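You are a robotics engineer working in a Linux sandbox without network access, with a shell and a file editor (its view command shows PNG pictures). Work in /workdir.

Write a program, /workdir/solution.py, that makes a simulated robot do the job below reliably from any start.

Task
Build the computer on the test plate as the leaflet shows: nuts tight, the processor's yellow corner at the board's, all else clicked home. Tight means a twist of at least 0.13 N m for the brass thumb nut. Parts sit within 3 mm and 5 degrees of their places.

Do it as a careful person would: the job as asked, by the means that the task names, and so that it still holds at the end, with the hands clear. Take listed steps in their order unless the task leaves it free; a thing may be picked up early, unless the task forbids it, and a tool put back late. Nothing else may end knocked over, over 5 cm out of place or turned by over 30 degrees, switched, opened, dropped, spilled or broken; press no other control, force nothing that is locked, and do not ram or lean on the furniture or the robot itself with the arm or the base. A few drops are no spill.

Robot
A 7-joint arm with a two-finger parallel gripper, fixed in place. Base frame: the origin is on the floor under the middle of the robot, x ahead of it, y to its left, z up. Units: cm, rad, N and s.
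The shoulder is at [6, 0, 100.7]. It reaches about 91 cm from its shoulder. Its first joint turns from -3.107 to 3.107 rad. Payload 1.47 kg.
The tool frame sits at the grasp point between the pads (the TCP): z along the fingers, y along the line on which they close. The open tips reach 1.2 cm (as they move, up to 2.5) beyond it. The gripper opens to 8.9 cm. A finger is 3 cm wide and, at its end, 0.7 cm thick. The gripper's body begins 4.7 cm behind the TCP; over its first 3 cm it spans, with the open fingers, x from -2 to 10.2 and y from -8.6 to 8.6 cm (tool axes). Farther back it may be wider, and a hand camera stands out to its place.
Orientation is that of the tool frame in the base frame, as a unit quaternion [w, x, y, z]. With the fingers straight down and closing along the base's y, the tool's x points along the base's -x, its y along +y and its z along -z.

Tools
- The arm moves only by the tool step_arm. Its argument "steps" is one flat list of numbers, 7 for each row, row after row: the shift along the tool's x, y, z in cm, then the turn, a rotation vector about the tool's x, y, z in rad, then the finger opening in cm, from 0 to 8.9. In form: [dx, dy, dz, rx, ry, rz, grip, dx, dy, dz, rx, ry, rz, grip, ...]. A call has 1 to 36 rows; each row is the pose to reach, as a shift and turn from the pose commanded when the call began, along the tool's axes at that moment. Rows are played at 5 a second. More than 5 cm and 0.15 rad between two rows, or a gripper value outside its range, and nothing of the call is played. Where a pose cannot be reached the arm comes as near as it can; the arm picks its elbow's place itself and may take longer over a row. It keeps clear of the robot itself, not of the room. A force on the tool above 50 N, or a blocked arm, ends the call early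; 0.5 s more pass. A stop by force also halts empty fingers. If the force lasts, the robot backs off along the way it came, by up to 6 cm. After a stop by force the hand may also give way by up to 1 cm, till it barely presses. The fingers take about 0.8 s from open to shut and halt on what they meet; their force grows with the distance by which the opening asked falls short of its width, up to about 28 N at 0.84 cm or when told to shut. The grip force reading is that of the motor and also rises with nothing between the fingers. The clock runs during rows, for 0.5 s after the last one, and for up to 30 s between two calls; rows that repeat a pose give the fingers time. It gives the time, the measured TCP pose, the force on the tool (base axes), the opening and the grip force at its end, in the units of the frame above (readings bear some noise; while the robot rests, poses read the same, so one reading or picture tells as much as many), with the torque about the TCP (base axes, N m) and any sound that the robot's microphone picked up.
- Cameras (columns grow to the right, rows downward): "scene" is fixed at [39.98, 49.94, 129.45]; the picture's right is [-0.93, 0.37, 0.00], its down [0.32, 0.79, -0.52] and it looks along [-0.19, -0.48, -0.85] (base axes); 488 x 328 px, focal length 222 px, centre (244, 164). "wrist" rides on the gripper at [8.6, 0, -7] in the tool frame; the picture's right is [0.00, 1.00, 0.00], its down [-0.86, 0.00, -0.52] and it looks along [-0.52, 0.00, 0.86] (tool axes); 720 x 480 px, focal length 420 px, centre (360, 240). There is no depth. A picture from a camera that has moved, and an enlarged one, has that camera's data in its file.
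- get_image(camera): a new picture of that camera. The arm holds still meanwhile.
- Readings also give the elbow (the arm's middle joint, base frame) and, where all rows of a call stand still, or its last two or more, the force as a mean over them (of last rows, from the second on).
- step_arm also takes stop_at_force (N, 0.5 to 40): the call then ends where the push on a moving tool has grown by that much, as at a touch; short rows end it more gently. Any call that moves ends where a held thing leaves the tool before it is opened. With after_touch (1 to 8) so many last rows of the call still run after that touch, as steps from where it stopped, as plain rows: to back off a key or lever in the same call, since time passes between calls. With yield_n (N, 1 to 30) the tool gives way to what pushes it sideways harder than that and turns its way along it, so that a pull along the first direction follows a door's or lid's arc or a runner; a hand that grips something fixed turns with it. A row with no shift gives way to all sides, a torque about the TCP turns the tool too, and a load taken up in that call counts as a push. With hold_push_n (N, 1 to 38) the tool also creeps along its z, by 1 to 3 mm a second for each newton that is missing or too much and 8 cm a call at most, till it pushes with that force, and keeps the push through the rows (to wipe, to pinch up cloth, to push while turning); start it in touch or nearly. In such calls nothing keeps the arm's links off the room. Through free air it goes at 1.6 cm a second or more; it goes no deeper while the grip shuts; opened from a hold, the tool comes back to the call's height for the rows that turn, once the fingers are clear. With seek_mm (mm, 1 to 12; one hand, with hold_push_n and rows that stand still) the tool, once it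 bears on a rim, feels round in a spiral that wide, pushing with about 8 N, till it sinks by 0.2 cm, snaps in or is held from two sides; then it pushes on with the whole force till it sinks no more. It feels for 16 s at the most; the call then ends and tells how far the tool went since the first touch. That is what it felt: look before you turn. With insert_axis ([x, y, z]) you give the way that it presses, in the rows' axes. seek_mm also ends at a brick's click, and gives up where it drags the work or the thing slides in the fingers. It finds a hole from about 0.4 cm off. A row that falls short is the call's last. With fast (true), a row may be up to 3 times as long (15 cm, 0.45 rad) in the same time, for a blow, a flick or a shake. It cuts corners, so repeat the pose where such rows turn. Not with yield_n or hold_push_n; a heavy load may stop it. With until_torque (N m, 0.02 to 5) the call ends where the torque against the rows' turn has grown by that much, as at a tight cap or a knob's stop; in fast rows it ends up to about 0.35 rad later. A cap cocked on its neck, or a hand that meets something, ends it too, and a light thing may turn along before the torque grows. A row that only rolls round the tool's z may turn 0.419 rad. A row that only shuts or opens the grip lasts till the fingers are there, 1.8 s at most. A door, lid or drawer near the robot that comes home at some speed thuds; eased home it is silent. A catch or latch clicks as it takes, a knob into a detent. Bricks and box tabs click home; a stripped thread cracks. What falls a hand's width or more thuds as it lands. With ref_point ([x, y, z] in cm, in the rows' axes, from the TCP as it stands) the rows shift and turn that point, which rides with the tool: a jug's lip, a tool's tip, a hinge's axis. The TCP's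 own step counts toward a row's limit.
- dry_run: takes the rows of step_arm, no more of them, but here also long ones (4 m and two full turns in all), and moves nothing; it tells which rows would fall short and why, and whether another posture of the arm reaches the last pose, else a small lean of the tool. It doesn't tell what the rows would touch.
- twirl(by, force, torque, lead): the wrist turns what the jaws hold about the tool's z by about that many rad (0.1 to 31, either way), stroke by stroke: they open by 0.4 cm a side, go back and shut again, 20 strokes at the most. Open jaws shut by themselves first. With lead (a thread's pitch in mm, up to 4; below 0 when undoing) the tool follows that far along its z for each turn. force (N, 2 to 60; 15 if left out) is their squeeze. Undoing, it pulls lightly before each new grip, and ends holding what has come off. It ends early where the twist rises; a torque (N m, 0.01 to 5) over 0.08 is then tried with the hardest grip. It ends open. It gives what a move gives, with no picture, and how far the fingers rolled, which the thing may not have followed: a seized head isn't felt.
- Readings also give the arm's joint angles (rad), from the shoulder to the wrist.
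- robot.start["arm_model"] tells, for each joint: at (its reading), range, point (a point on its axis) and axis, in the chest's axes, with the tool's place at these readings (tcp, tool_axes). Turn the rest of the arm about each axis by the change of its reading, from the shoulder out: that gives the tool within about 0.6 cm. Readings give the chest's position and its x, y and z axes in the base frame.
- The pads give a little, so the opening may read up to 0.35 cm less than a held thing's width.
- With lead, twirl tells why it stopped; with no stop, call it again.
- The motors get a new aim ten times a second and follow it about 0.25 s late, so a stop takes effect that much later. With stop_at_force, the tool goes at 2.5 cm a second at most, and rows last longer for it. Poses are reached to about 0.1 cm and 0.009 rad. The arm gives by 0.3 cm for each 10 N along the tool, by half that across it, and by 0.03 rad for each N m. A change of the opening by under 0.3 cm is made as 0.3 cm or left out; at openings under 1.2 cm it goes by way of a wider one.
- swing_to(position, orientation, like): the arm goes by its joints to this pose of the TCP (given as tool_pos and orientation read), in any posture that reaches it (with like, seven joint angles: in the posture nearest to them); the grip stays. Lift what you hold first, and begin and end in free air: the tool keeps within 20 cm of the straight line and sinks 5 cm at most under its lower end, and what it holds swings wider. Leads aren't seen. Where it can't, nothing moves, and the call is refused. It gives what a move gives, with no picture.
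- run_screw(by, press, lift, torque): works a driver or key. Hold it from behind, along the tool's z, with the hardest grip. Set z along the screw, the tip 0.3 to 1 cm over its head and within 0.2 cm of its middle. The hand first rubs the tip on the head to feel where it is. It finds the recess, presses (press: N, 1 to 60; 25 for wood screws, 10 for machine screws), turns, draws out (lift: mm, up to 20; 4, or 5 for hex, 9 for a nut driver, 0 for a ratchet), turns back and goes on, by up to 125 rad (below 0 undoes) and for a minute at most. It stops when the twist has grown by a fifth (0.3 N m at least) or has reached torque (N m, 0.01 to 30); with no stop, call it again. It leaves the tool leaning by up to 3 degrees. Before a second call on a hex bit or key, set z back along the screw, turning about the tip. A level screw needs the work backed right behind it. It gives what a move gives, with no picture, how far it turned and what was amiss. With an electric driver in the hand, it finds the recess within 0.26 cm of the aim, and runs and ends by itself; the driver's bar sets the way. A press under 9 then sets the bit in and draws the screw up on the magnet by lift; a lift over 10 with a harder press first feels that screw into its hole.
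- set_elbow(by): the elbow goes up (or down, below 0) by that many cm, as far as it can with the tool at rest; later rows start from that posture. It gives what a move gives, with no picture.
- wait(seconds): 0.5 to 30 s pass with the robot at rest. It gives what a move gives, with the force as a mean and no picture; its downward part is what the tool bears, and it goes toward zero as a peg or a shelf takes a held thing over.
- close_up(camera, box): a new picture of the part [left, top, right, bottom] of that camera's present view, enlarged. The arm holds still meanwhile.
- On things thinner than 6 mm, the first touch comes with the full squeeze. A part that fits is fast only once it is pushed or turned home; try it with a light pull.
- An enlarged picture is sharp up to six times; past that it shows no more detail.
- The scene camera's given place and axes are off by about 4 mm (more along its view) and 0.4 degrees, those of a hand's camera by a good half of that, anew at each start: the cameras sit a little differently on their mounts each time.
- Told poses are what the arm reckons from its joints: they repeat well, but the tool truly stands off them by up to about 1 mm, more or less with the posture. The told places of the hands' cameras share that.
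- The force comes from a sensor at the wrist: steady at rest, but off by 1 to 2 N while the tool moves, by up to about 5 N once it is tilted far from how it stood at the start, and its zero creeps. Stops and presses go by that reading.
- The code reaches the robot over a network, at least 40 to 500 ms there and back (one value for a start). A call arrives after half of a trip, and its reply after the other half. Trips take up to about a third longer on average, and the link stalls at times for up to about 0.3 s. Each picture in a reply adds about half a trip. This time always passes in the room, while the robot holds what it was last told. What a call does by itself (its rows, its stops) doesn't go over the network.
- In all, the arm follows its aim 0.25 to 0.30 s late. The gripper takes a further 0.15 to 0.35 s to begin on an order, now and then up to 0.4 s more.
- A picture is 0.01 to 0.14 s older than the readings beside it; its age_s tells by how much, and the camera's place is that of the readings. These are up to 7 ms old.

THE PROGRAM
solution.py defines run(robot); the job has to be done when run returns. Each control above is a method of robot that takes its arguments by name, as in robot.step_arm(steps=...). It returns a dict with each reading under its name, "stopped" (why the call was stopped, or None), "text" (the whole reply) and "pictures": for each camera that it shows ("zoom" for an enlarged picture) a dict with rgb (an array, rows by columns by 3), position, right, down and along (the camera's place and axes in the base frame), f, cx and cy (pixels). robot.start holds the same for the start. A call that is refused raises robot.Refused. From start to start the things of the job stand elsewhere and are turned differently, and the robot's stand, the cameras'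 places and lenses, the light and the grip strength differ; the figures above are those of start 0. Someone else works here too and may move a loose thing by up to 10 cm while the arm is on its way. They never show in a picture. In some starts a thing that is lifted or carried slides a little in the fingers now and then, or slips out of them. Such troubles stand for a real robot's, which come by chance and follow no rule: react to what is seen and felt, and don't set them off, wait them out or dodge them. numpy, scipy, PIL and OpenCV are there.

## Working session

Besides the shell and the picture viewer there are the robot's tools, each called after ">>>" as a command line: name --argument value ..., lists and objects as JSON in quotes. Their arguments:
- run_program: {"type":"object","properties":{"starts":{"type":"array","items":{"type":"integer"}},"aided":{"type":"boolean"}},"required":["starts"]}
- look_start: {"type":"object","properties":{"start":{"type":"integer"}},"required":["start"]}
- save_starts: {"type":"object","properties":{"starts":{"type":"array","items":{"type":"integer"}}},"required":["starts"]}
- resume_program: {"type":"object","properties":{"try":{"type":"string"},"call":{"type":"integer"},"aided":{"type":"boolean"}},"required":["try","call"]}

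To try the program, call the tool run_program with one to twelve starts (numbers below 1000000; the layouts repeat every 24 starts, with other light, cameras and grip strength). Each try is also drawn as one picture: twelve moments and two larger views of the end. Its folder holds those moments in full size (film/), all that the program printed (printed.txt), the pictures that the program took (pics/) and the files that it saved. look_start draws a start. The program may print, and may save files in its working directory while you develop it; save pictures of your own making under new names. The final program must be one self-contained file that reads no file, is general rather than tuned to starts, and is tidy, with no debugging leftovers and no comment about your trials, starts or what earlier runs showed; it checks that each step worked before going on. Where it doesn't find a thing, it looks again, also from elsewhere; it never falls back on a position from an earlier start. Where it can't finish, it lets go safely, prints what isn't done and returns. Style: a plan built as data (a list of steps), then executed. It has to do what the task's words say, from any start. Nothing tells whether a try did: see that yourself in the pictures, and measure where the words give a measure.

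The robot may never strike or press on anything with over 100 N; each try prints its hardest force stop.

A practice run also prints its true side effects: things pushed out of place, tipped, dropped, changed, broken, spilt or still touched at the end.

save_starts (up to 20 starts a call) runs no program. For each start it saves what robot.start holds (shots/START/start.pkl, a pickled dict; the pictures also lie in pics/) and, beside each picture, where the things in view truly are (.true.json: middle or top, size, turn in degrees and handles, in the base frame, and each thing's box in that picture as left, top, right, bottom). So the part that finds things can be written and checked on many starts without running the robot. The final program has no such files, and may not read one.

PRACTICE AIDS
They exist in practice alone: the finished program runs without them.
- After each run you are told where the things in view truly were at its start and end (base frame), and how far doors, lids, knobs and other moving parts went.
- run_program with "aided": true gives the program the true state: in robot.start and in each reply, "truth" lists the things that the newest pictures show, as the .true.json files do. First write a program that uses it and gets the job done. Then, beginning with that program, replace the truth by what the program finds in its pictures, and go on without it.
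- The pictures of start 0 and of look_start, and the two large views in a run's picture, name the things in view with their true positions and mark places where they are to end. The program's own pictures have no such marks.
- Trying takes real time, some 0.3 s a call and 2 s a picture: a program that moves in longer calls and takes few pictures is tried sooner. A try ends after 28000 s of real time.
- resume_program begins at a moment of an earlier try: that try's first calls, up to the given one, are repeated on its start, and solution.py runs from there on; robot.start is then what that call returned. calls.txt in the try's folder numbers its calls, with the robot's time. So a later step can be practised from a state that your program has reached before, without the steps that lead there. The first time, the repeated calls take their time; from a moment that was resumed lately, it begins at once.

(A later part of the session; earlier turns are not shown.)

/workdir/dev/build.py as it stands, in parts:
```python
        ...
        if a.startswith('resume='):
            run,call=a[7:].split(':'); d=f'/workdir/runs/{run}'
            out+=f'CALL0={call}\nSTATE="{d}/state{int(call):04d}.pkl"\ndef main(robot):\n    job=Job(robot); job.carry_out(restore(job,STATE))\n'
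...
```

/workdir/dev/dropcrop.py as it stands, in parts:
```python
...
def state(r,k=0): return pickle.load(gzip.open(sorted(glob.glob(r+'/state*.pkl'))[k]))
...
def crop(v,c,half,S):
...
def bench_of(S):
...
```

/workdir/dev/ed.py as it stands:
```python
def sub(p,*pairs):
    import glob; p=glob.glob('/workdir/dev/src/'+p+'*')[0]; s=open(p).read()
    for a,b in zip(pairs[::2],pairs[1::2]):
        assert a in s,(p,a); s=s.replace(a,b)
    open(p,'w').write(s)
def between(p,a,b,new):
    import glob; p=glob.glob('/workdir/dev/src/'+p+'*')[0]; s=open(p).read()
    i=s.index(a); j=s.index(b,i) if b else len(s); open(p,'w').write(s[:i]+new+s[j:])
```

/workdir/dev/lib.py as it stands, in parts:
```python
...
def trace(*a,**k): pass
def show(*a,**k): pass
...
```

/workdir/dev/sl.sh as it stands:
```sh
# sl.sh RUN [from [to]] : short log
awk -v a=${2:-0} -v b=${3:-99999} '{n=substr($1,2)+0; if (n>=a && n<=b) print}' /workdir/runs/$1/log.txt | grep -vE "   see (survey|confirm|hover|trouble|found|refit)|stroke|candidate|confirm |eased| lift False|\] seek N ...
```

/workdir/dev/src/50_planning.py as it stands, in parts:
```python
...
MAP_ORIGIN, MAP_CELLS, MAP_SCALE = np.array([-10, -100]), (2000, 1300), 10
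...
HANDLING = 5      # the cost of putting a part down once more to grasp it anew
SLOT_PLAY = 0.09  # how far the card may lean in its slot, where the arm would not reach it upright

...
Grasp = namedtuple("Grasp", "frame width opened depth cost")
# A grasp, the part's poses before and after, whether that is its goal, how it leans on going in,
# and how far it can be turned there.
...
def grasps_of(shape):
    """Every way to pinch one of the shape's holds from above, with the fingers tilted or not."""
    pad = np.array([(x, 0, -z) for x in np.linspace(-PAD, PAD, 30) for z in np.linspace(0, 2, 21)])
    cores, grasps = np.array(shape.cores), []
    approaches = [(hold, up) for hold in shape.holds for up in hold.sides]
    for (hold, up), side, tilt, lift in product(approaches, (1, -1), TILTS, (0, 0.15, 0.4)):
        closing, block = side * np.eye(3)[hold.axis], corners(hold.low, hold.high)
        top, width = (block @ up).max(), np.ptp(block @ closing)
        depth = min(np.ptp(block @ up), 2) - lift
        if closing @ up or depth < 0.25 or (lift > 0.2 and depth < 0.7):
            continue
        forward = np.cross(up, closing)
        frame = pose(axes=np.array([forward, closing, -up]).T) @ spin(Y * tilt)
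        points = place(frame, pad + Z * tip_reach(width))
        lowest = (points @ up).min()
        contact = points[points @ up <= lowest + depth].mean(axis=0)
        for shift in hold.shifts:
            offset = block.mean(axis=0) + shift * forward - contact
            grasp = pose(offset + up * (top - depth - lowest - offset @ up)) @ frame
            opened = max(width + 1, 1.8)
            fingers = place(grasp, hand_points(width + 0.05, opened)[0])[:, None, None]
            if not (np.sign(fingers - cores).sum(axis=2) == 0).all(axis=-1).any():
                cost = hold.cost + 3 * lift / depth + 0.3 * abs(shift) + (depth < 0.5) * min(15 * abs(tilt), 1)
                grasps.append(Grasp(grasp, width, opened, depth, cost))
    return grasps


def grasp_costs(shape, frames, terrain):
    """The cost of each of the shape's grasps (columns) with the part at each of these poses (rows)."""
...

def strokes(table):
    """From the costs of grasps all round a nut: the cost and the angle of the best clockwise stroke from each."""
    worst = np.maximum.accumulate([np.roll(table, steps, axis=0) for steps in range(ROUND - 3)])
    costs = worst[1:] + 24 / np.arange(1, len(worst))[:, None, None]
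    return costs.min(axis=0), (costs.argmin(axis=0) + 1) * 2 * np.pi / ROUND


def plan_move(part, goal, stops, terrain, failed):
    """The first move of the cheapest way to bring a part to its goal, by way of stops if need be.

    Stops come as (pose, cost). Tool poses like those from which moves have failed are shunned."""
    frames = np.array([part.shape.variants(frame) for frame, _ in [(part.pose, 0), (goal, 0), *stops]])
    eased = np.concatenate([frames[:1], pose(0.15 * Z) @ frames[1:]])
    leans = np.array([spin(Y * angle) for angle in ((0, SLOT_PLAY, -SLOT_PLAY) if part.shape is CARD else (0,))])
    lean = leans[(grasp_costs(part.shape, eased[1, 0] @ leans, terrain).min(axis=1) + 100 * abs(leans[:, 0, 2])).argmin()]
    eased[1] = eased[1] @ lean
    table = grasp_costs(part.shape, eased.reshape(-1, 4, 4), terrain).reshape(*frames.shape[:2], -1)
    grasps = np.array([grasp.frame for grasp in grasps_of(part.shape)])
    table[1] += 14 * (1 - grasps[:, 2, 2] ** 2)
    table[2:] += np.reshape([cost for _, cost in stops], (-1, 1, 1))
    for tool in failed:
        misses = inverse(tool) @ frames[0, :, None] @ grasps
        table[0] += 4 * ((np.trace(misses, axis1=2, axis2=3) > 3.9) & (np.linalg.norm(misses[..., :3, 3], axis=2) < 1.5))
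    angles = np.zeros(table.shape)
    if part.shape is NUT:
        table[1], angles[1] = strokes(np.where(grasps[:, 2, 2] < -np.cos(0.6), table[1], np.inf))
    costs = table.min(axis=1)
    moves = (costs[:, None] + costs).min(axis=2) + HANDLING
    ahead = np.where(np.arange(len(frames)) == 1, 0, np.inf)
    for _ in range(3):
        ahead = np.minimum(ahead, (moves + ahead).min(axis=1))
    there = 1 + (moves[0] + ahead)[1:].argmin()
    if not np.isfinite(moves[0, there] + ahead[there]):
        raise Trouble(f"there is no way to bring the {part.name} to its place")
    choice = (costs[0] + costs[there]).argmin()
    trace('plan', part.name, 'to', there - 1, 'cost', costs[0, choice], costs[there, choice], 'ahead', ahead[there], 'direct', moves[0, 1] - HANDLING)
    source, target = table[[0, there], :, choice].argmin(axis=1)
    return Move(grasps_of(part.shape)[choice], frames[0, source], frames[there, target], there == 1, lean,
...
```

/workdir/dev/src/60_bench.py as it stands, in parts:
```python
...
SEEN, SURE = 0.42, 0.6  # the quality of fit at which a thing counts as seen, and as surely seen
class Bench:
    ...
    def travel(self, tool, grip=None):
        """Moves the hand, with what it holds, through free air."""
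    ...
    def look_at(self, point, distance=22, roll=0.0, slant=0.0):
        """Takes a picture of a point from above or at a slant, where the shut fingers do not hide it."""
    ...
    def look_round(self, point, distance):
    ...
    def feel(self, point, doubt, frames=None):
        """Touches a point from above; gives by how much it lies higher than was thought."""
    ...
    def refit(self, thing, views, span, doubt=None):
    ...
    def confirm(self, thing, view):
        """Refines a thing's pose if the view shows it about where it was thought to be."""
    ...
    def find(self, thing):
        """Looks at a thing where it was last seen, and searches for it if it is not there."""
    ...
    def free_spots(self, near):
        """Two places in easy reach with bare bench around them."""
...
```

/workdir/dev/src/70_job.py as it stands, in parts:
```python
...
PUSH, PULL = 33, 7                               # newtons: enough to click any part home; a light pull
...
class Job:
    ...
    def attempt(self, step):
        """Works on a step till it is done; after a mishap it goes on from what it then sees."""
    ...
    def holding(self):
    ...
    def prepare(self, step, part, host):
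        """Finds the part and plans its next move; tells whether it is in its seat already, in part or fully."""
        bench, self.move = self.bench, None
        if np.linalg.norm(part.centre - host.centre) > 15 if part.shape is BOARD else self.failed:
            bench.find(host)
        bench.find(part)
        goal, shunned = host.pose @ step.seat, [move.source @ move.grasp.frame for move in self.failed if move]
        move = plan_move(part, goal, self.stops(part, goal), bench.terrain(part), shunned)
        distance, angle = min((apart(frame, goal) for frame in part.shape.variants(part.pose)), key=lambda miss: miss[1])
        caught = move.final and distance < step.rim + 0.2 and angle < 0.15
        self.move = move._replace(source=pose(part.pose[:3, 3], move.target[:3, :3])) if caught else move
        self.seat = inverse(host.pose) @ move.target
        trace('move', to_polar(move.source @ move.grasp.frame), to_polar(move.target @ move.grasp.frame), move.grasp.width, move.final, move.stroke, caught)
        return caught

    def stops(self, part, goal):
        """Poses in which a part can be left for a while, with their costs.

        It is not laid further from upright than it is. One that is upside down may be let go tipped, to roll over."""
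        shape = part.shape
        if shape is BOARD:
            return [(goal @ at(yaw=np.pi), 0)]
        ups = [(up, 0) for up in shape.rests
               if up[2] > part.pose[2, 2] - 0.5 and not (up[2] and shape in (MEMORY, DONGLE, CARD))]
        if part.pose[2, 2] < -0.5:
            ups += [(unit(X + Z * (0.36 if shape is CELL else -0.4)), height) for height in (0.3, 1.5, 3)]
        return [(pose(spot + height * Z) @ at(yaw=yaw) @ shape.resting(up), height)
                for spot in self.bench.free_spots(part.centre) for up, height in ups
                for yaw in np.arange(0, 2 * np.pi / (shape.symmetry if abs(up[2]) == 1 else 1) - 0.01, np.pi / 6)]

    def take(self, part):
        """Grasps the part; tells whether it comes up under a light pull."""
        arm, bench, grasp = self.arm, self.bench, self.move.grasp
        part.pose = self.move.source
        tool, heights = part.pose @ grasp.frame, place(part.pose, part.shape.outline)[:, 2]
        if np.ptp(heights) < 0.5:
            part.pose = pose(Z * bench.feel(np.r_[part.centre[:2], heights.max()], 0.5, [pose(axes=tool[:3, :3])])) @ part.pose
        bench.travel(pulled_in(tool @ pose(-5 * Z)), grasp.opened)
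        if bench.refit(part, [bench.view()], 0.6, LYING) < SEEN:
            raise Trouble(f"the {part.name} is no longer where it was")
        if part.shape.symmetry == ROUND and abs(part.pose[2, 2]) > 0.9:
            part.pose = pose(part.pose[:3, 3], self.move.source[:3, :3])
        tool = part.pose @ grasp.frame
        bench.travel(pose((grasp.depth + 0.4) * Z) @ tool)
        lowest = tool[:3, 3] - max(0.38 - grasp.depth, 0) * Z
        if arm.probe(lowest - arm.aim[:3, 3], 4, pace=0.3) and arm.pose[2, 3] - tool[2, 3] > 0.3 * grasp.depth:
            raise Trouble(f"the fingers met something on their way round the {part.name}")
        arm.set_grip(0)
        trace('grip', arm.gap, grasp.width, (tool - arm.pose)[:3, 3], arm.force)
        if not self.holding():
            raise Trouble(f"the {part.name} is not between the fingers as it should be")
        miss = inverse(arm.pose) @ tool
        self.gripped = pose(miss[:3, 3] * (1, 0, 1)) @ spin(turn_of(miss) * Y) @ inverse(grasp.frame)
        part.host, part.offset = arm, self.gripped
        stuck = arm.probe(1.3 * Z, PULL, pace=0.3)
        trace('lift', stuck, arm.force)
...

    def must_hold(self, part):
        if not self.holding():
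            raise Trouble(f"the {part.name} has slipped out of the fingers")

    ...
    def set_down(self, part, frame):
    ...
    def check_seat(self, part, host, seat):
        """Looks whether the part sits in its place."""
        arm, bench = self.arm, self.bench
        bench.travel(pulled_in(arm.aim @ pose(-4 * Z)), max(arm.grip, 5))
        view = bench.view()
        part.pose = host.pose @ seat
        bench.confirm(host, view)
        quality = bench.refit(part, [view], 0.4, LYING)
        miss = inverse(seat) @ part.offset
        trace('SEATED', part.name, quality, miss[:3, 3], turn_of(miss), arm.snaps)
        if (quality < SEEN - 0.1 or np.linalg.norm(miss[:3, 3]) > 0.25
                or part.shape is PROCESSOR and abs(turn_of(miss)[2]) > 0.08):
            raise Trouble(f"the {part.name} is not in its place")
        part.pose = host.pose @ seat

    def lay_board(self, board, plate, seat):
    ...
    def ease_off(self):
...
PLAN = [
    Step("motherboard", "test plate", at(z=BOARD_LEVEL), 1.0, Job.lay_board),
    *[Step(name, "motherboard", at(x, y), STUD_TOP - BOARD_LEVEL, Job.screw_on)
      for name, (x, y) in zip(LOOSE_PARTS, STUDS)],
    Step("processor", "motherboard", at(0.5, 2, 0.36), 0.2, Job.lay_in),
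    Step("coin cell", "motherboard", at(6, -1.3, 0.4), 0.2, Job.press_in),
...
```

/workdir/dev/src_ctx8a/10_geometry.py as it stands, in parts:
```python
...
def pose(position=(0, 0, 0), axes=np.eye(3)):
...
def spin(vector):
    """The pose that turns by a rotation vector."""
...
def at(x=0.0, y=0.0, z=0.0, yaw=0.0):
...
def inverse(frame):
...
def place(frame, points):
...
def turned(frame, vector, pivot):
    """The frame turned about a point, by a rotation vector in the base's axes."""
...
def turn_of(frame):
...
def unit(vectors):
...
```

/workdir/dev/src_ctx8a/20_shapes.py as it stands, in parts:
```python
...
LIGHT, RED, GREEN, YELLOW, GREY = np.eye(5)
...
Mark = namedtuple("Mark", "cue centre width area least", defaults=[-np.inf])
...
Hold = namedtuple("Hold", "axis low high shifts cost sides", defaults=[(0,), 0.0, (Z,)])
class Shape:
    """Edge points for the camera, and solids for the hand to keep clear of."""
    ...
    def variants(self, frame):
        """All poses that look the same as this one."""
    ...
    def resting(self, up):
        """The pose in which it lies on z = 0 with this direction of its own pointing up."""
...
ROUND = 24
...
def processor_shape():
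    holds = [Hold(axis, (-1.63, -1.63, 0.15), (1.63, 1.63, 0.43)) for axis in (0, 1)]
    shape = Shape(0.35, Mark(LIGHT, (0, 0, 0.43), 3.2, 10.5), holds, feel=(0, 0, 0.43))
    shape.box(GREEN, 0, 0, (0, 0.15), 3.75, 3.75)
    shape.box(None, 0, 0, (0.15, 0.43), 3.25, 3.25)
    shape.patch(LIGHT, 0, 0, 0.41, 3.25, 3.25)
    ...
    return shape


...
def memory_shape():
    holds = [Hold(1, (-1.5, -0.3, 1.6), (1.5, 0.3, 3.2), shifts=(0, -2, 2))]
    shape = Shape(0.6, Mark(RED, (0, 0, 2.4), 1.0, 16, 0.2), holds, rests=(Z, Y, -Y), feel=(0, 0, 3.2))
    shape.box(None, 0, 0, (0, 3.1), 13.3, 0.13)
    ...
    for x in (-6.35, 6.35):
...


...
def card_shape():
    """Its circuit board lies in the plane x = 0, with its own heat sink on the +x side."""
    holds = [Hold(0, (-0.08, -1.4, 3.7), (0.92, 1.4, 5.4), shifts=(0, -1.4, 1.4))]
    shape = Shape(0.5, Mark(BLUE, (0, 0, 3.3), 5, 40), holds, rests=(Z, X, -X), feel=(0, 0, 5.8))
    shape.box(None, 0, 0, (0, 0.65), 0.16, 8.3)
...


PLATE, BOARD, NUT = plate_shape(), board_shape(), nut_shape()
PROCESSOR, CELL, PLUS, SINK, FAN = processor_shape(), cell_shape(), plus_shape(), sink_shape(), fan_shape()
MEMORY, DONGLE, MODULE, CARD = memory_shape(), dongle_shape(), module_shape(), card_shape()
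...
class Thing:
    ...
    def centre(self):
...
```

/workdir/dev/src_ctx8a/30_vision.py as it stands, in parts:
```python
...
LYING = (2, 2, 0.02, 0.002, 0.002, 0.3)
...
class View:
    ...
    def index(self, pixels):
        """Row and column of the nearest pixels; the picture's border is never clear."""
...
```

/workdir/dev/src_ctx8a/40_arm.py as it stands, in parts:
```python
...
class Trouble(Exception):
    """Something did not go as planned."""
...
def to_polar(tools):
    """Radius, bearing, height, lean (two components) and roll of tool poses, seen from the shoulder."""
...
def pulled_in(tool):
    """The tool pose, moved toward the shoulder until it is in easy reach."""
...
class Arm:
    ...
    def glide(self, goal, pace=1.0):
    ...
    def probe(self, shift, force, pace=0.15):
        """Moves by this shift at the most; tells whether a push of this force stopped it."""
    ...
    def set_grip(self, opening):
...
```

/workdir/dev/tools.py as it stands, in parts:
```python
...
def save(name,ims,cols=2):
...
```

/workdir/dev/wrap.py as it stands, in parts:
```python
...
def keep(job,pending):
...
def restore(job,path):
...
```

View /workdir/view/a.png

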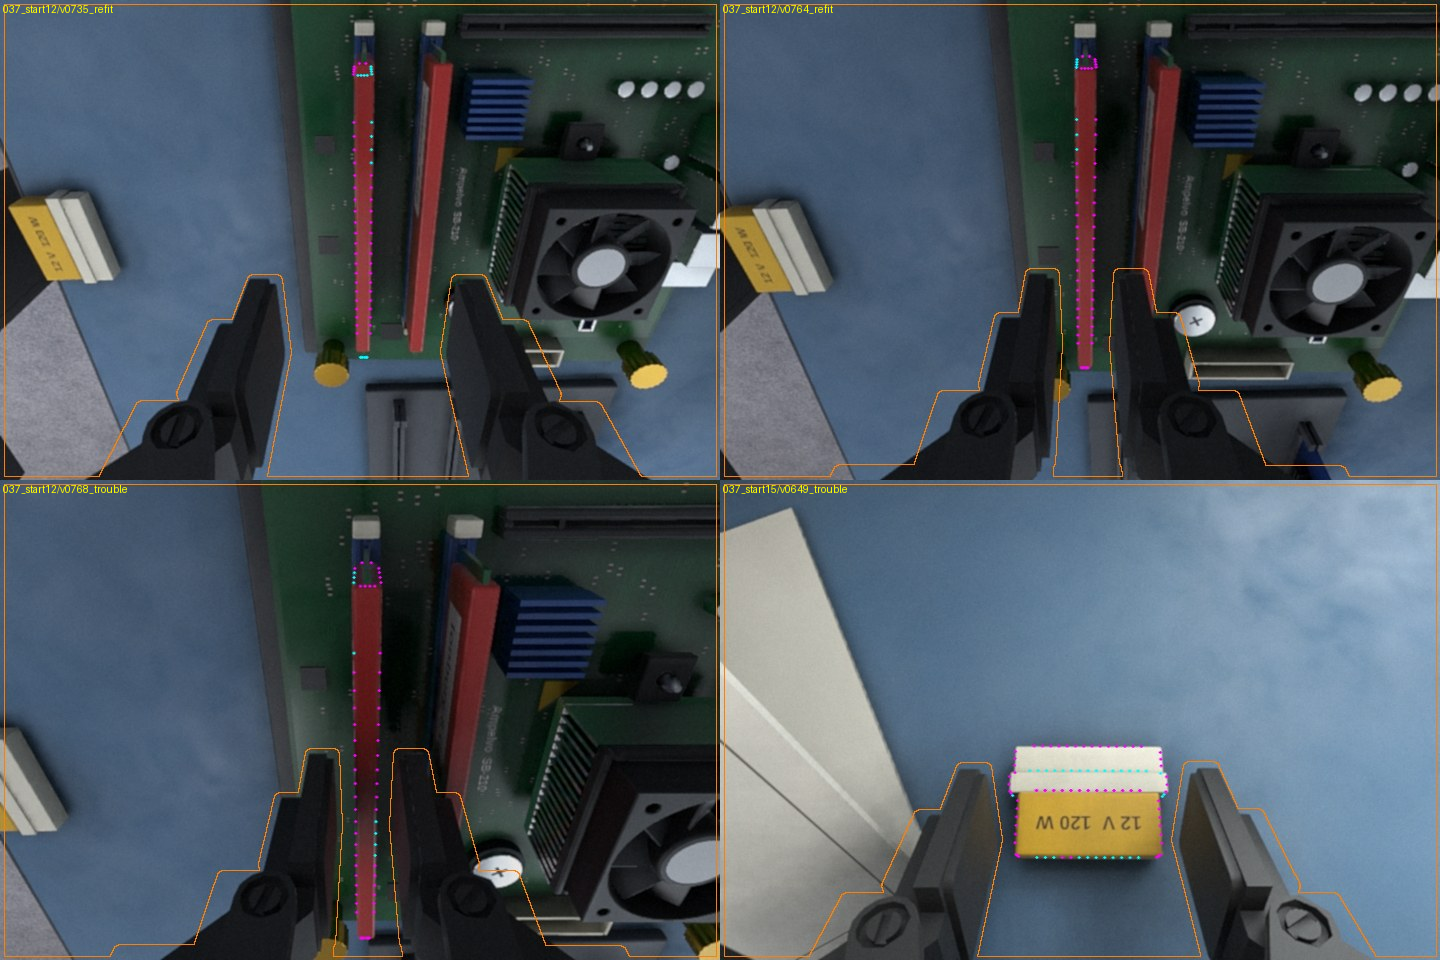

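```bash
cd /workdir/dev; cp -r src src_ctx9a; cat > e39.py <<'E'
from ed import *
sub('20',
'''    holds = [Hold(axis, (-1.63, -1.63, 0.15), (1.63, 1.63, 0.43)) for axis in (0, 1)]
    shape = Shape(0.35, Mark(LIGHT, (0, 0, 0.43), 3.2, 10.5), holds, feel=(0, 0, 0.43))
''','''    holds = ([Hold(axis, (-1.63, -1.63, 0.15), (1.63, 1.63, 0.43)) for axis in (0, 1)]
             + [Hold(axis, (-1.88, -1.88, 0), (1.88, 1.88, 0.43), sides=(-Z,)) for axis in (0, 1)])
    shape = Shape(0.35, Mark(LIGHT, (0, 0, 0.43), 3.2, 10.5), holds, rests=(Z, -Z), feel=(0, 0, 0.43))
''',
'''    holds = [Hold(1, (-1.5, -0.3, 1.6), (1.5, 0.3, 3.2), shifts=(0, -2, 2))]
''','''    holds = [Hold(1, (-1.5, -0.3, 1.6), (1.5, 0.3, 3.2), shifts=(0, -2, 2)),
             Hold(1, (-1.5, -0.3, 2.25), (1.5, 0.3, 3.2), cost=3),
             Hold(2, (-1.5, -0.3, 0), (1.5, 0.3, 3.2), shifts=(0, -2, 2, -4, 4), sides=(Y, -Y))]
''',
'''    holds = [Hold(0, (-0.08, -1.4, 3.7), (0.92, 1.4, 5.4), shifts=(0, -1.4, 1.4))]
''','''    holds = [Hold(0, (-0.08, -1.4, 3.7), (0.92, 1.4, 5.4), shifts=(0, -1.4, 1.4)),
             Hold(2, (0.1, -1.4, 1.9), (0.92, 1.4, 5.4), shifts=(0, -1.4, 1.4), sides=(X,)),
             Hold(2, (-0.08, -1.4, 0), (0.8, 1.4, 5.8), shifts=(0, -2, 2), sides=(-X,))]
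''')
sub('50',
'''            opened = max(width + 1, 1.8)
''','''            opened = width + min(width + 0.2, 1)
''',
'''# A grasp, the part's poses before''','''# A pose in which a part may be let go, its cost, and the cost from there on where no plain move follows.
Stop = namedtuple("Stop", "pose cost onward", defaults=[0, np.inf])
# A grasp, the part's poses before''',
'''def plan_move(part, goal, stops, terrain, failed):
    """The first move of the cheapest way to bring a part to its goal, by way of stops if need be.

    Stops come as (pose, cost). Tool poses like those from which moves have failed are shunned."""
    frames = np.array([part.shape.variants(frame) for frame, _ in [(part.pose, 0), (goal, 0), *stops]])
''','''def plan_move(part, start, goal, stops, terrain, failed):
    """The first move of the cheapest way to bring a part to its goal, by way of stops if need be.

    Tool poses like those from which moves have failed are shunned."""
    frames = np.array([part.shape.variants(frame) for frame in [start, goal, *(stop.pose for stop in stops)]])
''',
'''np.reshape([cost for _, cost in stops], (-1, 1, 1))''','''np.reshape([stop.cost for stop in stops], (-1, 1, 1))''',
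'''table[0] += 4 * (''','''table[0] += 7 * (''',
'''    ahead = np.where(np.arange(len(frames)) == 1, 0, np.inf)
''','''    ahead = np.array([np.inf, 0, *(stop.onward for stop in stops)])
''',
'''def strokes(table):''','''def tipped_up(shape, frame):
    """A flat part's pose with its upper edge lifted by a finger: turned about that edge, and raised a little."""
    points, along = place(frame, shape.outline), frame[:3, 2]
    edge = frame[:3, 3] + shape.holds[0].high[2] * along
    return pose(0.3 * Z) @ turned(frame, SCOOP * np.cross(along, Z), np.r_[edge[:2], points[:, 2].min()])


def strokes(table):''',
'''SLOT_PLAY = ''','''SCOOP = 0.62      # how far a toppled card or memory module is tipped up to be grasped by its faces
SLOT_PLAY = ''')
between('70','        goal, shunned = host.pose','        distance, angle = min(','''        goal, shunned = host.pose @ step.seat, [move.source @ move.grasp.frame for move in self.failed if move]
        start = tipped_up(part.shape, part.pose) if self.overhangs(part) else part.pose
        move = plan_move(part, start, goal, self.stops(part, goal), bench.terrain(part), shunned)
''')
between('70','    def stops(self','    def must_hold','''    def stops(self, part, goal):
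        """Where a part can be left for a while; it is not laid further from upright than it is."""
        shape, spots = part.shape, self.bench.free_spots(part.centre)
        if shape is BOARD:
            return [Stop(goal @ at(yaw=np.pi))]

        def laid(up, height=0):
            return [pose(spot + height * Z) @ at(yaw=yaw) @ shape.resting(up) for spot in spots
                    for yaw in np.arange(0, 2 * np.pi / (shape.symmetry if abs(up[2]) == 1 else 1) - 0.01, np.pi / 6)]

        stops = [Stop(frame) for up in shape.rests for frame in laid(up)
                 if up[2] > part.pose[2, 2] - 0.5 and not (up[2] and shape in (MEMORY, DONGLE, CARD))]
        if part.pose[2, 2] < -0.5:  # upside down: let go far enough tipped, it rolls over
            up = unit(X + Z * (0.27 if shape in (CELL, PROCESSOR) else -0.4))
            stops += [Stop(frame, height, HANDLING) for height in (0.3, 1.5, 2.6, 3.5) for frame in laid(up, height)]
        if shape in (MEMORY, CARD) and part.pose[2, 2] < 0.9:
            stops += self.ledges(part, goal)
        return stops

    def ledges(self, part, goal):
        """Stops for a toppled card or memory module: flat on the fan, with its upper edge overhanging."""
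        shape, terrain, stops = part.shape, self.bench.terrain(part), []
        for up, top in product(shape.rests[1:], FAN.variants(self.bench.things["fan"].pose @ pose(FAN.feel))):
            shift = (2.5 - 0.7 * shape.feel[2], 0, -(shape.outline @ up).min())
            frame = top @ pose(shift, np.array([Z, np.cross(up, Z), up]))
            scooping, fitting = grasp_costs(shape, [tipped_up(shape, frame), goal], terrain)
            stops.append(Stop(frame, 0, (scooping + np.minimum(fitting, 50)).min()))
        return stops

    def overhangs(self, part):
        top = place(self.bench.things["fan"].pose, FAN.feel)
        return (part.shape in (MEMORY, CARD) and abs(part.pose[2, 2]) < 0.15
                and np.linalg.norm(part.centre - top) < 3 and part.centre[2] > top[2])

    def take(self, part):
        """Grasps the part; tells whether it comes up under a light pull."""
        arm, grasp = self.arm, self.move.grasp
        tool = (self.scoop if self.overhangs(part) else self.straddle)(part, grasp)
        arm.set_grip(0)
        trace('grip', arm.gap, grasp.width, (tool - arm.pose)[:3, 3], arm.force)
        if not self.holding():
            raise Trouble(f"the {part.name} is not between the fingers as it should be")
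        miss = inverse(arm.pose) @ tool
        self.gripped = pose(miss[:3, 3] * (1, 0, 1)) @ spin(turn_of(miss) * Y) @ inverse(grasp.frame)
        part.host, part.offset = arm, self.gripped
        stuck = arm.probe(1.3 * Z, PULL, pace=0.3)
        trace('lift', stuck, arm.force)
        if stuck:
            self.ease_off()
        self.must_hold(part)
        return not stuck

    def draw_near(self, part, tool, opened):
        """Stops short of a tool pose for a last look at the part."""
        self.bench.travel(pulled_in(tool @ pose(-5 * Z)), opened)
        if self.bench.refit(part, [self.bench.view()], 0.6, LYING) < SEEN:
            raise Trouble(f"the {part.name} is no longer where it was")

    def straddle(self, part, grasp):
        """Lowers the open fingers round the part; gives the tool pose of the grasp."""
        arm, bench = self.arm, self.bench
        part.pose = self.move.source
        tool, heights = part.pose @ grasp.frame, place(part.pose, part.shape.outline)[:, 2]
        if np.ptp(heights) < 0.7:
            part.pose = pose(Z * bench.feel(np.r_[part.centre[:2], heights.max()], 0.5, [pose(axes=tool[:3, :3])])) @ part.pose
        self.draw_near(part, tool, grasp.opened)
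        if part.shape.symmetry == ROUND and abs(part.pose[2, 2]) > 0.9:
            part.pose = pose(part.pose[:3, 3], self.move.source[:3, :3])
        tool = part.pose @ grasp.frame
        bench.travel(pose((grasp.depth + 0.4) * Z) @ tool)
        lowest = tool[:3, 3] - max(0.38 - grasp.depth, 0) * Z
        if arm.probe(lowest - arm.aim[:3, 3], 4, pace=0.3) and arm.pose[2, 3] - tool[2, 3] > 0.3 * grasp.depth:
            raise Trouble(f"the fingers met something on their way round the {part.name}")
        return tool

    def scoop(self, part, grasp):
        """Slips a finger under an overhanging part and tips it up between the pads; gives the tool pose."""
        arm, opened = self.arm, grasp.opened + grasp.depth
        self.draw_near(part, tipped_up(part.shape, part.pose) @ grasp.frame, opened)
        tipped = tipped_up(part.shape, part.pose)
        tool = tipped @ grasp.frame
        down = -np.sign(tool[2, 1]) * tool[:3, 1]
        underside = ((place(part.pose, part.shape.outline) - tool[:3, 3]) @ down).max()
        tool = pose((underside + 0.15 - opened / 2) * down) @ tool
        self.bench.travel(pose((grasp.depth + 1) * tipped[:3, 2]) @ tool)
        if arm.probe(tool[:3, 3] - arm.aim[:3, 3], 4, pace=0.3):
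            raise Trouble(f"the fingers met something on their way under the {part.name}")
        show('under', self.bench.view(), [part])
        arm.glide(pose(part.shape.feel[2] * np.sin(SCOOP) * Z) @ tool, 0.4)
        show('tipped', self.bench.view(), [])
        return arm.pose

''')
sub('70',
'''        bench.confirm(host, view)
        quality = bench.refit(part, [view], 0.4, LYING)
        miss = inverse(seat) @ part.offset
        trace('SEATED', part.name, quality, miss[:3, 3], turn_of(miss), arm.snaps)
        if (quality < SEEN - 0.1 or np.linalg.norm(miss[:3, 3]) > 0.25
                or part.shape is PROCESSOR and abs(turn_of(miss)[2]) > 0.08):
            raise Trouble(f"the {part.name} is not in its place")
        part.pose = host.pose @ seat
''','''        bench.confirm(host, view)
        quality = bench.refit(part, [view], 0.4, LYING)
        miss = inverse(seat) @ part.offset
        trace('SEATED', part.name, quality, miss[:3, 3], turn_of(miss), self.arm.snaps)
        part.pose = host.pose @ seat
        return (quality > SEEN - 0.1 and np.linalg.norm(miss[:3, 3]) < 0.25
                and (part.shape is not PROCESSOR or abs(turn_of(miss)[2]) < 0.08))
''',
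'''        """Looks whether the part sits in its place."""
        arm, bench = self.arm, self.bench
        bench.travel(pulled_in(arm.aim @ pose(-4 * Z)), max(arm.grip, 5))
        view = bench.view()
        part.pose = host.pose @ seat
''','''        """Looks whether the part sits in its place; in doubt, once more from elsewhere."""
        arm, bench = self.arm, self.bench
        bench.travel(pulled_in(arm.aim @ pose(-4 * Z)), max(arm.grip, 5))
        if not (self.seated(part, host, seat, bench.view())
                or self.seated(part, host, seat, bench.look_at(part.centre, 18 + part.shape.radius))):
            raise Trouble(f"the {part.name} is not in its place")

    def seated(self, part, host, seat, view):
        bench, part.pose = self.bench, host.pose @ seat
''')
E
python3 e39.py; cat lib.py; cat > t_flip.py <<'E'
from dropcrop import *
import lib
def tr(*a):
    if a[0]=='plan': print('   ',*[round(float(x),1) if isinstance(x,(float,np.floating)) else x for x in a[2:]],end='')
lib.trace=tr
r='/workdir/runs/'+sys.argv[1]; 
for name,xy,up,yaw in eval(sys.argv[2]):
    k=[s.part for s in PLAN].index(name); S=state(r,k); b=bench_of(S); b.ground=np.unpackbits(S['ground']).reshape(MAP_CELLS)>0
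    job=Job.__new__(Job); job.bench=b
    part=b.things[name]; old=part.pose; step=PLAN[k]; goal=b.things[step.host].pose@step.seat
    if xy is None: xy=b.free_spots(part.centre)[0][:2]
    part.pose=at(*xy,b.level,yaw)@part.shape.resting(up); print(name,xy,up,yaw)
    for k in range(4):
        t0=time.time()
        try: m=plan_move(part,tipped_up(part.shape,part.pose) if job.overhangs(part) else part.pose,goal,job.stops(part,goal),b.terrain(part),[])
        except Trouble as t:
            print('  no way; grasps',len(grasps_of(part.shape)),'source finite',np.isfinite(grasp_costs(part.shape,part.shape.variants(part.pose),b.terrain(part))).sum(),[round(s.onward,1) for s in job.stops(part,goal)[-8:]]); break
        print('  from',to_polar(m.source@m.grasp.frame).round(2)[[0,3,4,5]],'to',to_polar(m.target@m.grasp.frame).round(2)[[0,3,4,5]],'up',m.target[2,:3].round(2),'low %.1f'%(place(m.target,part.shape.outline)[:,2].min()-b.level),'w %.1f d %.1f'%(m.grasp.width,m.grasp.depth),'%.0fs'%(time.time()-t0))
        part.pose=m.target
        if m.final or .1<abs(m.target[2,2])<.9: break
E
python3 build.py dev; python3 t_flip.py 037_start15 "[('coin cell',None,-Z,0),('processor',None,-Z,0.3),('second memory module',None,Y,1),('first memory module',None,-Y,2),('graphics card',None,X,0),('graphics card',None,-X,1)]"
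```

```text
"""loads src/*.py into one namespace for offline tests"""
import glob,sys,time
from data import *
for f in sorted(glob.glob('/workdir/dev/'+__import__('os').environ.get('SRC','src')+'/*.py')): exec(compile(open(f).read(),f,'exec'))
def trace(*a,**k): pass
def show(*a,**k): pass
exec(open('/workdir/dev/overlay.py').read())
def V0(p,m,gap=0):
    ax=np.array([p['right'],p['down'],p['along']]).T
    return View(p,np.array(p['position'])-ax@CAMERA[:3,:3].T@CAMERA[:3,3],gap,m)
1911 lines
coin cell [36. 38.] [-0. -0. -1.] 0
    to 92 cost 16.3 9.7 ahead 5.0 direct inf  from [47.1  -0.13 -1.04 -0.12] to [44.2  -0.53  0.58  0.75] up [-0.97 -0.    0.26] low 3.5 w 2.0 d 0.3 3s
processor [36. 38.] [-0. -0. -1.] 0.3
    to 33 cost 0.9 1.0 ahead 33.6 direct inf  from [48.41 -0.    0.    0.97] to [56.6   0.    0.   -1.54] up [ 0.  0. -1.] low 0.0 w 3.8 d 0.3 2s
    to 124 cost 14.5 9.5 ahead 5.0 direct inf  from [55.35  0.04 -1.05  0.04] to [50.34 -0.47  0.63  0.64] up [0.97 0.   0.26] low 3.5 w 3.8 d 0.3 2s
second memory module [36. 38.] [0. 1. 0.] 1
    to 49 cost 0.5 1.0 ahead 10.9 direct inf  from [48.6  -0.   -0.    0.13] to [62.85  0.    0.   -2.24] up [-0.  1.  0.] low 7.2 w 3.2 d 0.4 9s
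    to 0 cost 9.6 2.0 ahead 0.0 direct 11.6  from [60.59 -0.48 -0.83  0.94] to [59.67  0.11 -0.09  0.85] up [-0. -0.  1.] low 2.5 w 0.6 d 1.0 9s
first memory module [36. 38.] [-0. -1. -0.] 2
    to 53 cost 0.6 0.6 ahead 9.9 direct inf  from [47.    0.    0.    1.08] to [62.88  0.    0.    0.9 ] up [ 0. -1.  0.] low 7.1 w 3.2 d 0.4 9s
    to 0 cost 8.3 2.4 ahead 0.0 direct 10.6  from [59.39 -0.39 -0.88  1.01] to [59.52 -0.15  0.15 -2.35] up [-0. -0.  1.] low 2.5 w 0.6 d 1.2 8s
graphics card [36. 38.] [1. 0. 0.] 0
    to 49 cost 6.8 0.4 ahead 9.7 direct inf  from [46.24  0.   -0.    0.61] to [62.68  0.    0.    0.9 ] up [1. 0. 0.] low 7.2 w 3.5 d 0.7 6s
    to 0 cost 9.3 0.9 ahead 0.0 direct 10.2  from [60.57 -0.48 -0.83  0.94] to [68.27 -0.09 -0.1  -0.75] up [-0. -0.  1.] low 2.5 w 1.0 d 1.3 5s
graphics card [36. 38.] [-1. -0. -0.] 1
    to 53 cost 0.3 0.1 ahead 11.5 direct inf  from [51.3  -0.07 -0.01 -1.48] to [63.23  0.06 -0.04  0.9 ] up [-1. -0.  0.] low 7.2 w 5.8 d 0.9 5s
    to 0 cost 9.9 1.7 ahead 0.0 direct 11.6  from [60.68 -0.55 -0.78  0.91] to [68.48  0.05  0.05  2.4 ] up [-0. -0.  1.] low 2.5 w 1.0 d 1.3 6s
```

```bash
cd /workdir/dev; grep STATE /workdir/runs/037_start15/log.txt | tr '\n' ' '; cat > x_upset.py <<'E'
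def upset(job,name,up,height,spot=0,yaws=range(12)):
    """dev only: lets a part go in a tipped pose"""
    arm,bench=job.arm,job.bench; part=bench.things[name]; job.failed=[]
    bench.find(part); sp=bench.free_spots(part.centre)[spot] if isinstance(spot,int) else np.r_[spot,bench.level]
    goal=pose((0,0,300))
    stops=[Stop(pose(sp+h*Z)@at(yaw=y*np.pi/6)@part.shape.resting(unit(np.array(up,float))),h,0) for y in yaws for h in height]
    for k in range(3):
        job.move=plan_move(part,part.pose,goal,stops+[s for s in job.stops(part,goal) if s.onward==np.inf],bench.terrain(part),[])
        job.take(part); job.set_down(part,job.move.target)
        if abs(job.move.target[2,2])<.9: break
        bench.find(part)
    trace('UPSET',name,job.move.target)
    V=bench.look_round(sp+.5*Z,20)
    for i,v in enumerate(V): show('upset%d'%i,v,[]); 
    print(name,[ (t['centre'],t.get('tilt')) for t in PX.seen if np.linalg.norm(np.array(t['centre'])-sp)<7])
def main(robot):
    job=Job(robot); pending=restore(job,STATE)
    for step in pending[:COUNT]:
        if step.part in UPSET: upset(job,step.part,*UPSET[step.part])
        if step.part in ONLY_UPSET: continue
        try: job.attempt(step)
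        except Trouble as t: print('GAVE UP',step.part,t); trace('GAVE UP',t); break
        keep(job,pending[pending.index(step)+1:])
ONLY_UPSET=()
E
cat > xa.py <<'E'
COUNT=2; ONLY_UPSET=('processor',)
UPSET={'processor':((1,0,-.27),(1.5,2.6,3.5)),'coin cell':((1,0,-.27),(1.5,2.6,3.5),1)}
E
```

```text
[57 103] STATE 57 0 [94 189] STATE 94 1 [155 313] STATE 155 2 [283 593] STATE 283 3 [343 714] STATE 343 4 [403 837] STATE 403 5 [436 888] STATE 436 6 [477 946] STATE 477 7 [507 994] STATE 507 8 [536 1040] STATE 536 9 [566 1086] STATE 566 10 [595 1139] STATE 595 11 [625 1186] STATE 625 12 [812 1523] STATE 812 13 [842 1575] STATE 842 14 
```

```bash
cd /workdir/dev; python3 build.py dev resume=037_start15:403 x_upset.py xa.py
```

```text
1941 lines
```

>>> resume_program --try "037_start15" --call 403 --aided true

```text
start 15: the program ran to its end; ended at 1090 s after 142 calls; force stops 0; side effects: none; picture: runs/038_start15/film.png
truly, at the start (base frame, cm): test plate middle [54.6, 40.3, 75.5], turned -90.0 degrees; motherboard middle [53.4, 71.6, 78.1], turned -111.0 degrees; processor middle [48.0, 6.4, 76.0], turned -92.0 degrees; brass thumb nut middle [39.6, 36.0, 75.0], turned -151.0 degrees; coin cell middle [54.0, 6.2, 76.0], turned -92.0 degrees; heat sink middle [32.8, 18.8, 75.5], turned -64.0 degrees; processor fan middle [35.1, 5.4, 74.7], turned -78.0 degrees; red memory module middle [47.7, 17.4, 76.4], turned -92.0 degrees; red memory module middle [51.7, 17.3, 76.4], turned -92.0 degrees; yellow power module middle [75.4, 25.8, 74.6], turned -21.0 degrees; purple licence dongle middle [59.7, 6.0, 76.9], turned -92.0 degrees; blue graphics card middle [59.6, 17.0, 77.7], turned 178.0 degrees; parts holder middle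 [53.8, 14.0, 75.3], turned -92.0 degrees; sensor pack middle [50.5, -4.7, 75.1], turned -88.0 degrees; fuse pack middle [43.8, -4.7, 74.9], turned -94.0 degrees; bulb pack middle [57.2, -4.7, 75.0], turned -92.0 degrees
truly, at the end (base frame, cm): test plate middle [54.6, 40.2, 75.5], turned -90.0 degrees; motherboard middle [54.5, 40.2, 77.6], turned -90.0 degrees; processor middle [36.6, 41.2, 74.2], turned 91.0 degrees; coin cell middle [68.7, 5.7, 74.2], turned 79.0 degrees; heat sink middle [32.8, 18.8, 75.5], turned -64.0 degrees; processor fan middle [35.1, 5.4, 74.7], turned -78.0 degrees; red memory module middle [47.7, 17.4, 76.4], turned -92.0 degrees; red memory module middle [51.7, 17.3, 76.4], turned -92.0 degrees; yellow power module middle [75.4, 25.8, 74.6], turned -21.0 degrees; purple licence dongle middle [59.7, 6.0, 76.9], turned -92.0 degrees; blue graphics card middle [59.6, 17.0, 77.7], turned 178.0 degrees; encoder middle [63.9, -4.7, 75.2], turned -85.0 degrees; bulb pack middle [57.2, -4.7, 75.0], turned -92.0 degrees; parts holder middle [53.8, 14.0, 75.3], turned -92.0 degrees; sensor pack middle [50.5, -4.7, 75.1], turned -88.0 degrees; spares box left front ear middle [61.6, -18.6, 74.1], turned to -0.0 degrees (shut 90.0, open 0.0)
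truly, parts that move: spares box inner wall turns from 90 (shut) to 0 (open) degrees: 0 at the start, 0 to 0 on the way, 0 at the end; spares box right side turns from 90 (shut) to 0 (open) degrees: 0 at the start, 0 to 0 on the way, 0 at the end; spares box right front ear turns from 90 (shut) to 0 (open) degrees: -0 at the start, -0 to -0 on the way, -0 at the end; spares box front wall turns from 90 (shut) to 0 (open) degrees: -0 at the start, -0 to -0 on the way, -0 at the end; spares box left front ear turns from 90 (shut) to 0 (open) degrees: -0 at the start, -0 to -0 on the way, -0 at the end
processor [([36.6, 41.2, 74.2], 180)]
coin cell [([68.7, 5.7, 74.2], 180)]
GAVE UP coin cell there is no way to bring the coin cell to its place
end 1086.1
```

```bash
cd /workdir/dev; sh sl.sh 038_start15 | cut -c1-170; ls /workdir/runs/038_start15/*upset*; python3 vm.py 3 .66 038_start15:$(ls /workdir/runs/038_start15/ | grep upset | sed 's/v0*\([0-9]*\)_\(upset.\).*/\1/' | head -1)upset0 ; python3 - <<'E'
import glob
from PIL import Image
fs=sorted(glob.glob('/workdir/runs/038_start15/*upset*'))
M=Image.new('RGB',(1440,800))
for i,f in enumerate(fs[:6]): M.paste(Image.open(f).crop((200,40,520,307)).resize((480,400),Image.LANCZOS),(480*(i%3),400*(i//3)))
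M.save('/workdir/view/a.png')
E
```

```text
[407 846] refit processor 0.821
[407 846] plan processor to 30 cost 15.817 8.690 ahead 0.000 direct inf
[414 860] feel 0.028
[419 868] refit processor 0.876
[425 881] grip 3.260 3.260 [-0.02  0.03  0.05] [-0.37  0.03  2.28]
[434 902] UPSET processor (36.00,38.00,79.36|90.0 t105.1)
[452 931] refit coin cell 0.977
[452 931] plan coin cell to 30 cost 6.924 13.144 ahead 0.000 direct inf
[458 942] feel 0.010
[463 949] refit coin cell 0.972
[467 955] grip 1.970 2.000 [0.   0.05 0.04] [-0.5  -0.61  0.74]
[476 976] UPSET coin cell (70.00,4.00,78.56|90.0 t105.1)
[494 1002] refit coin cell 0.000
[494 1002] LOST coin cell
[515 1038] scrutinised [(0.84, '(68.76,5.67,73.94|0.0 t0.0)'), (0.81, '(68.76,5.68,73.89|0.0 t0.0)'), (0.81, '(68.76,5.68,73.89|0.0 t0.0)')]
[515 1038] plus [2.68]
[516 1038]    see FOUND coin cell (68.76,5.67,74.26|0.0 t180.0)  true-est=[-0.06  0.03  0.1 ] yaw=79.0 tilt=180
[516 1038] TROUBLE coin cell there is no way to bring the coin cell to its place
[522 1049] refit motherboard 0.862
[522 1049] LOST coin cell
[543 1086] scrutinised [(0.86, '(68.75,5.67,74.23|0.0 t180.0)'), (0.83, '(68.75,5.67,73.97|-0.0 t0.0)'), (0.83, '(68.75,5.67,74.29|-0.0 t180.0)')]
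[544 1086]    see FOUND coin cell (68.75,5.67,74.23|0.0 t180.0)  true-est=[-0.05  0.03  0.13] yaw=79.0 tilt=180
[544 1086] TROUBLE coin cell there is no way to bring the coin cell to its place
[545 1086] GAVE UP there is no way to bring the coin cell to its place
[545 1086] END cpu 24.217 pics 28 MB 361
/workdir/runs/038_start15/v0449_upset0.jpg
/workdir/runs/038_start15/v0449_upset1.jpg
/workdir/runs/038_start15/v0449_upset2.jpg
/workdir/runs/038_start15/v0491_upset0.jpg
/workdir/runs/038_start15/v0491_upset1.jpg
/workdir/runs/038_start15/v0491_upset2.jpgTraceback (most recent call last):
    fh = fp.fileno()
         ^^^^^^^^^
AttributeError: '_idat' object has no attribute 'fileno'

During handling of the above exception, another exception occurred:

Traceback (most recent call last):
  File "/workdir/dev/vm.py", line 14, in <module>
    M.save('/workdir/view/a.png'); print(len(fs),M.size)
    ~~~~~~^^^^^^^^^^^^^^^^^^^^^^^
ValueError: cannot write empty image
```

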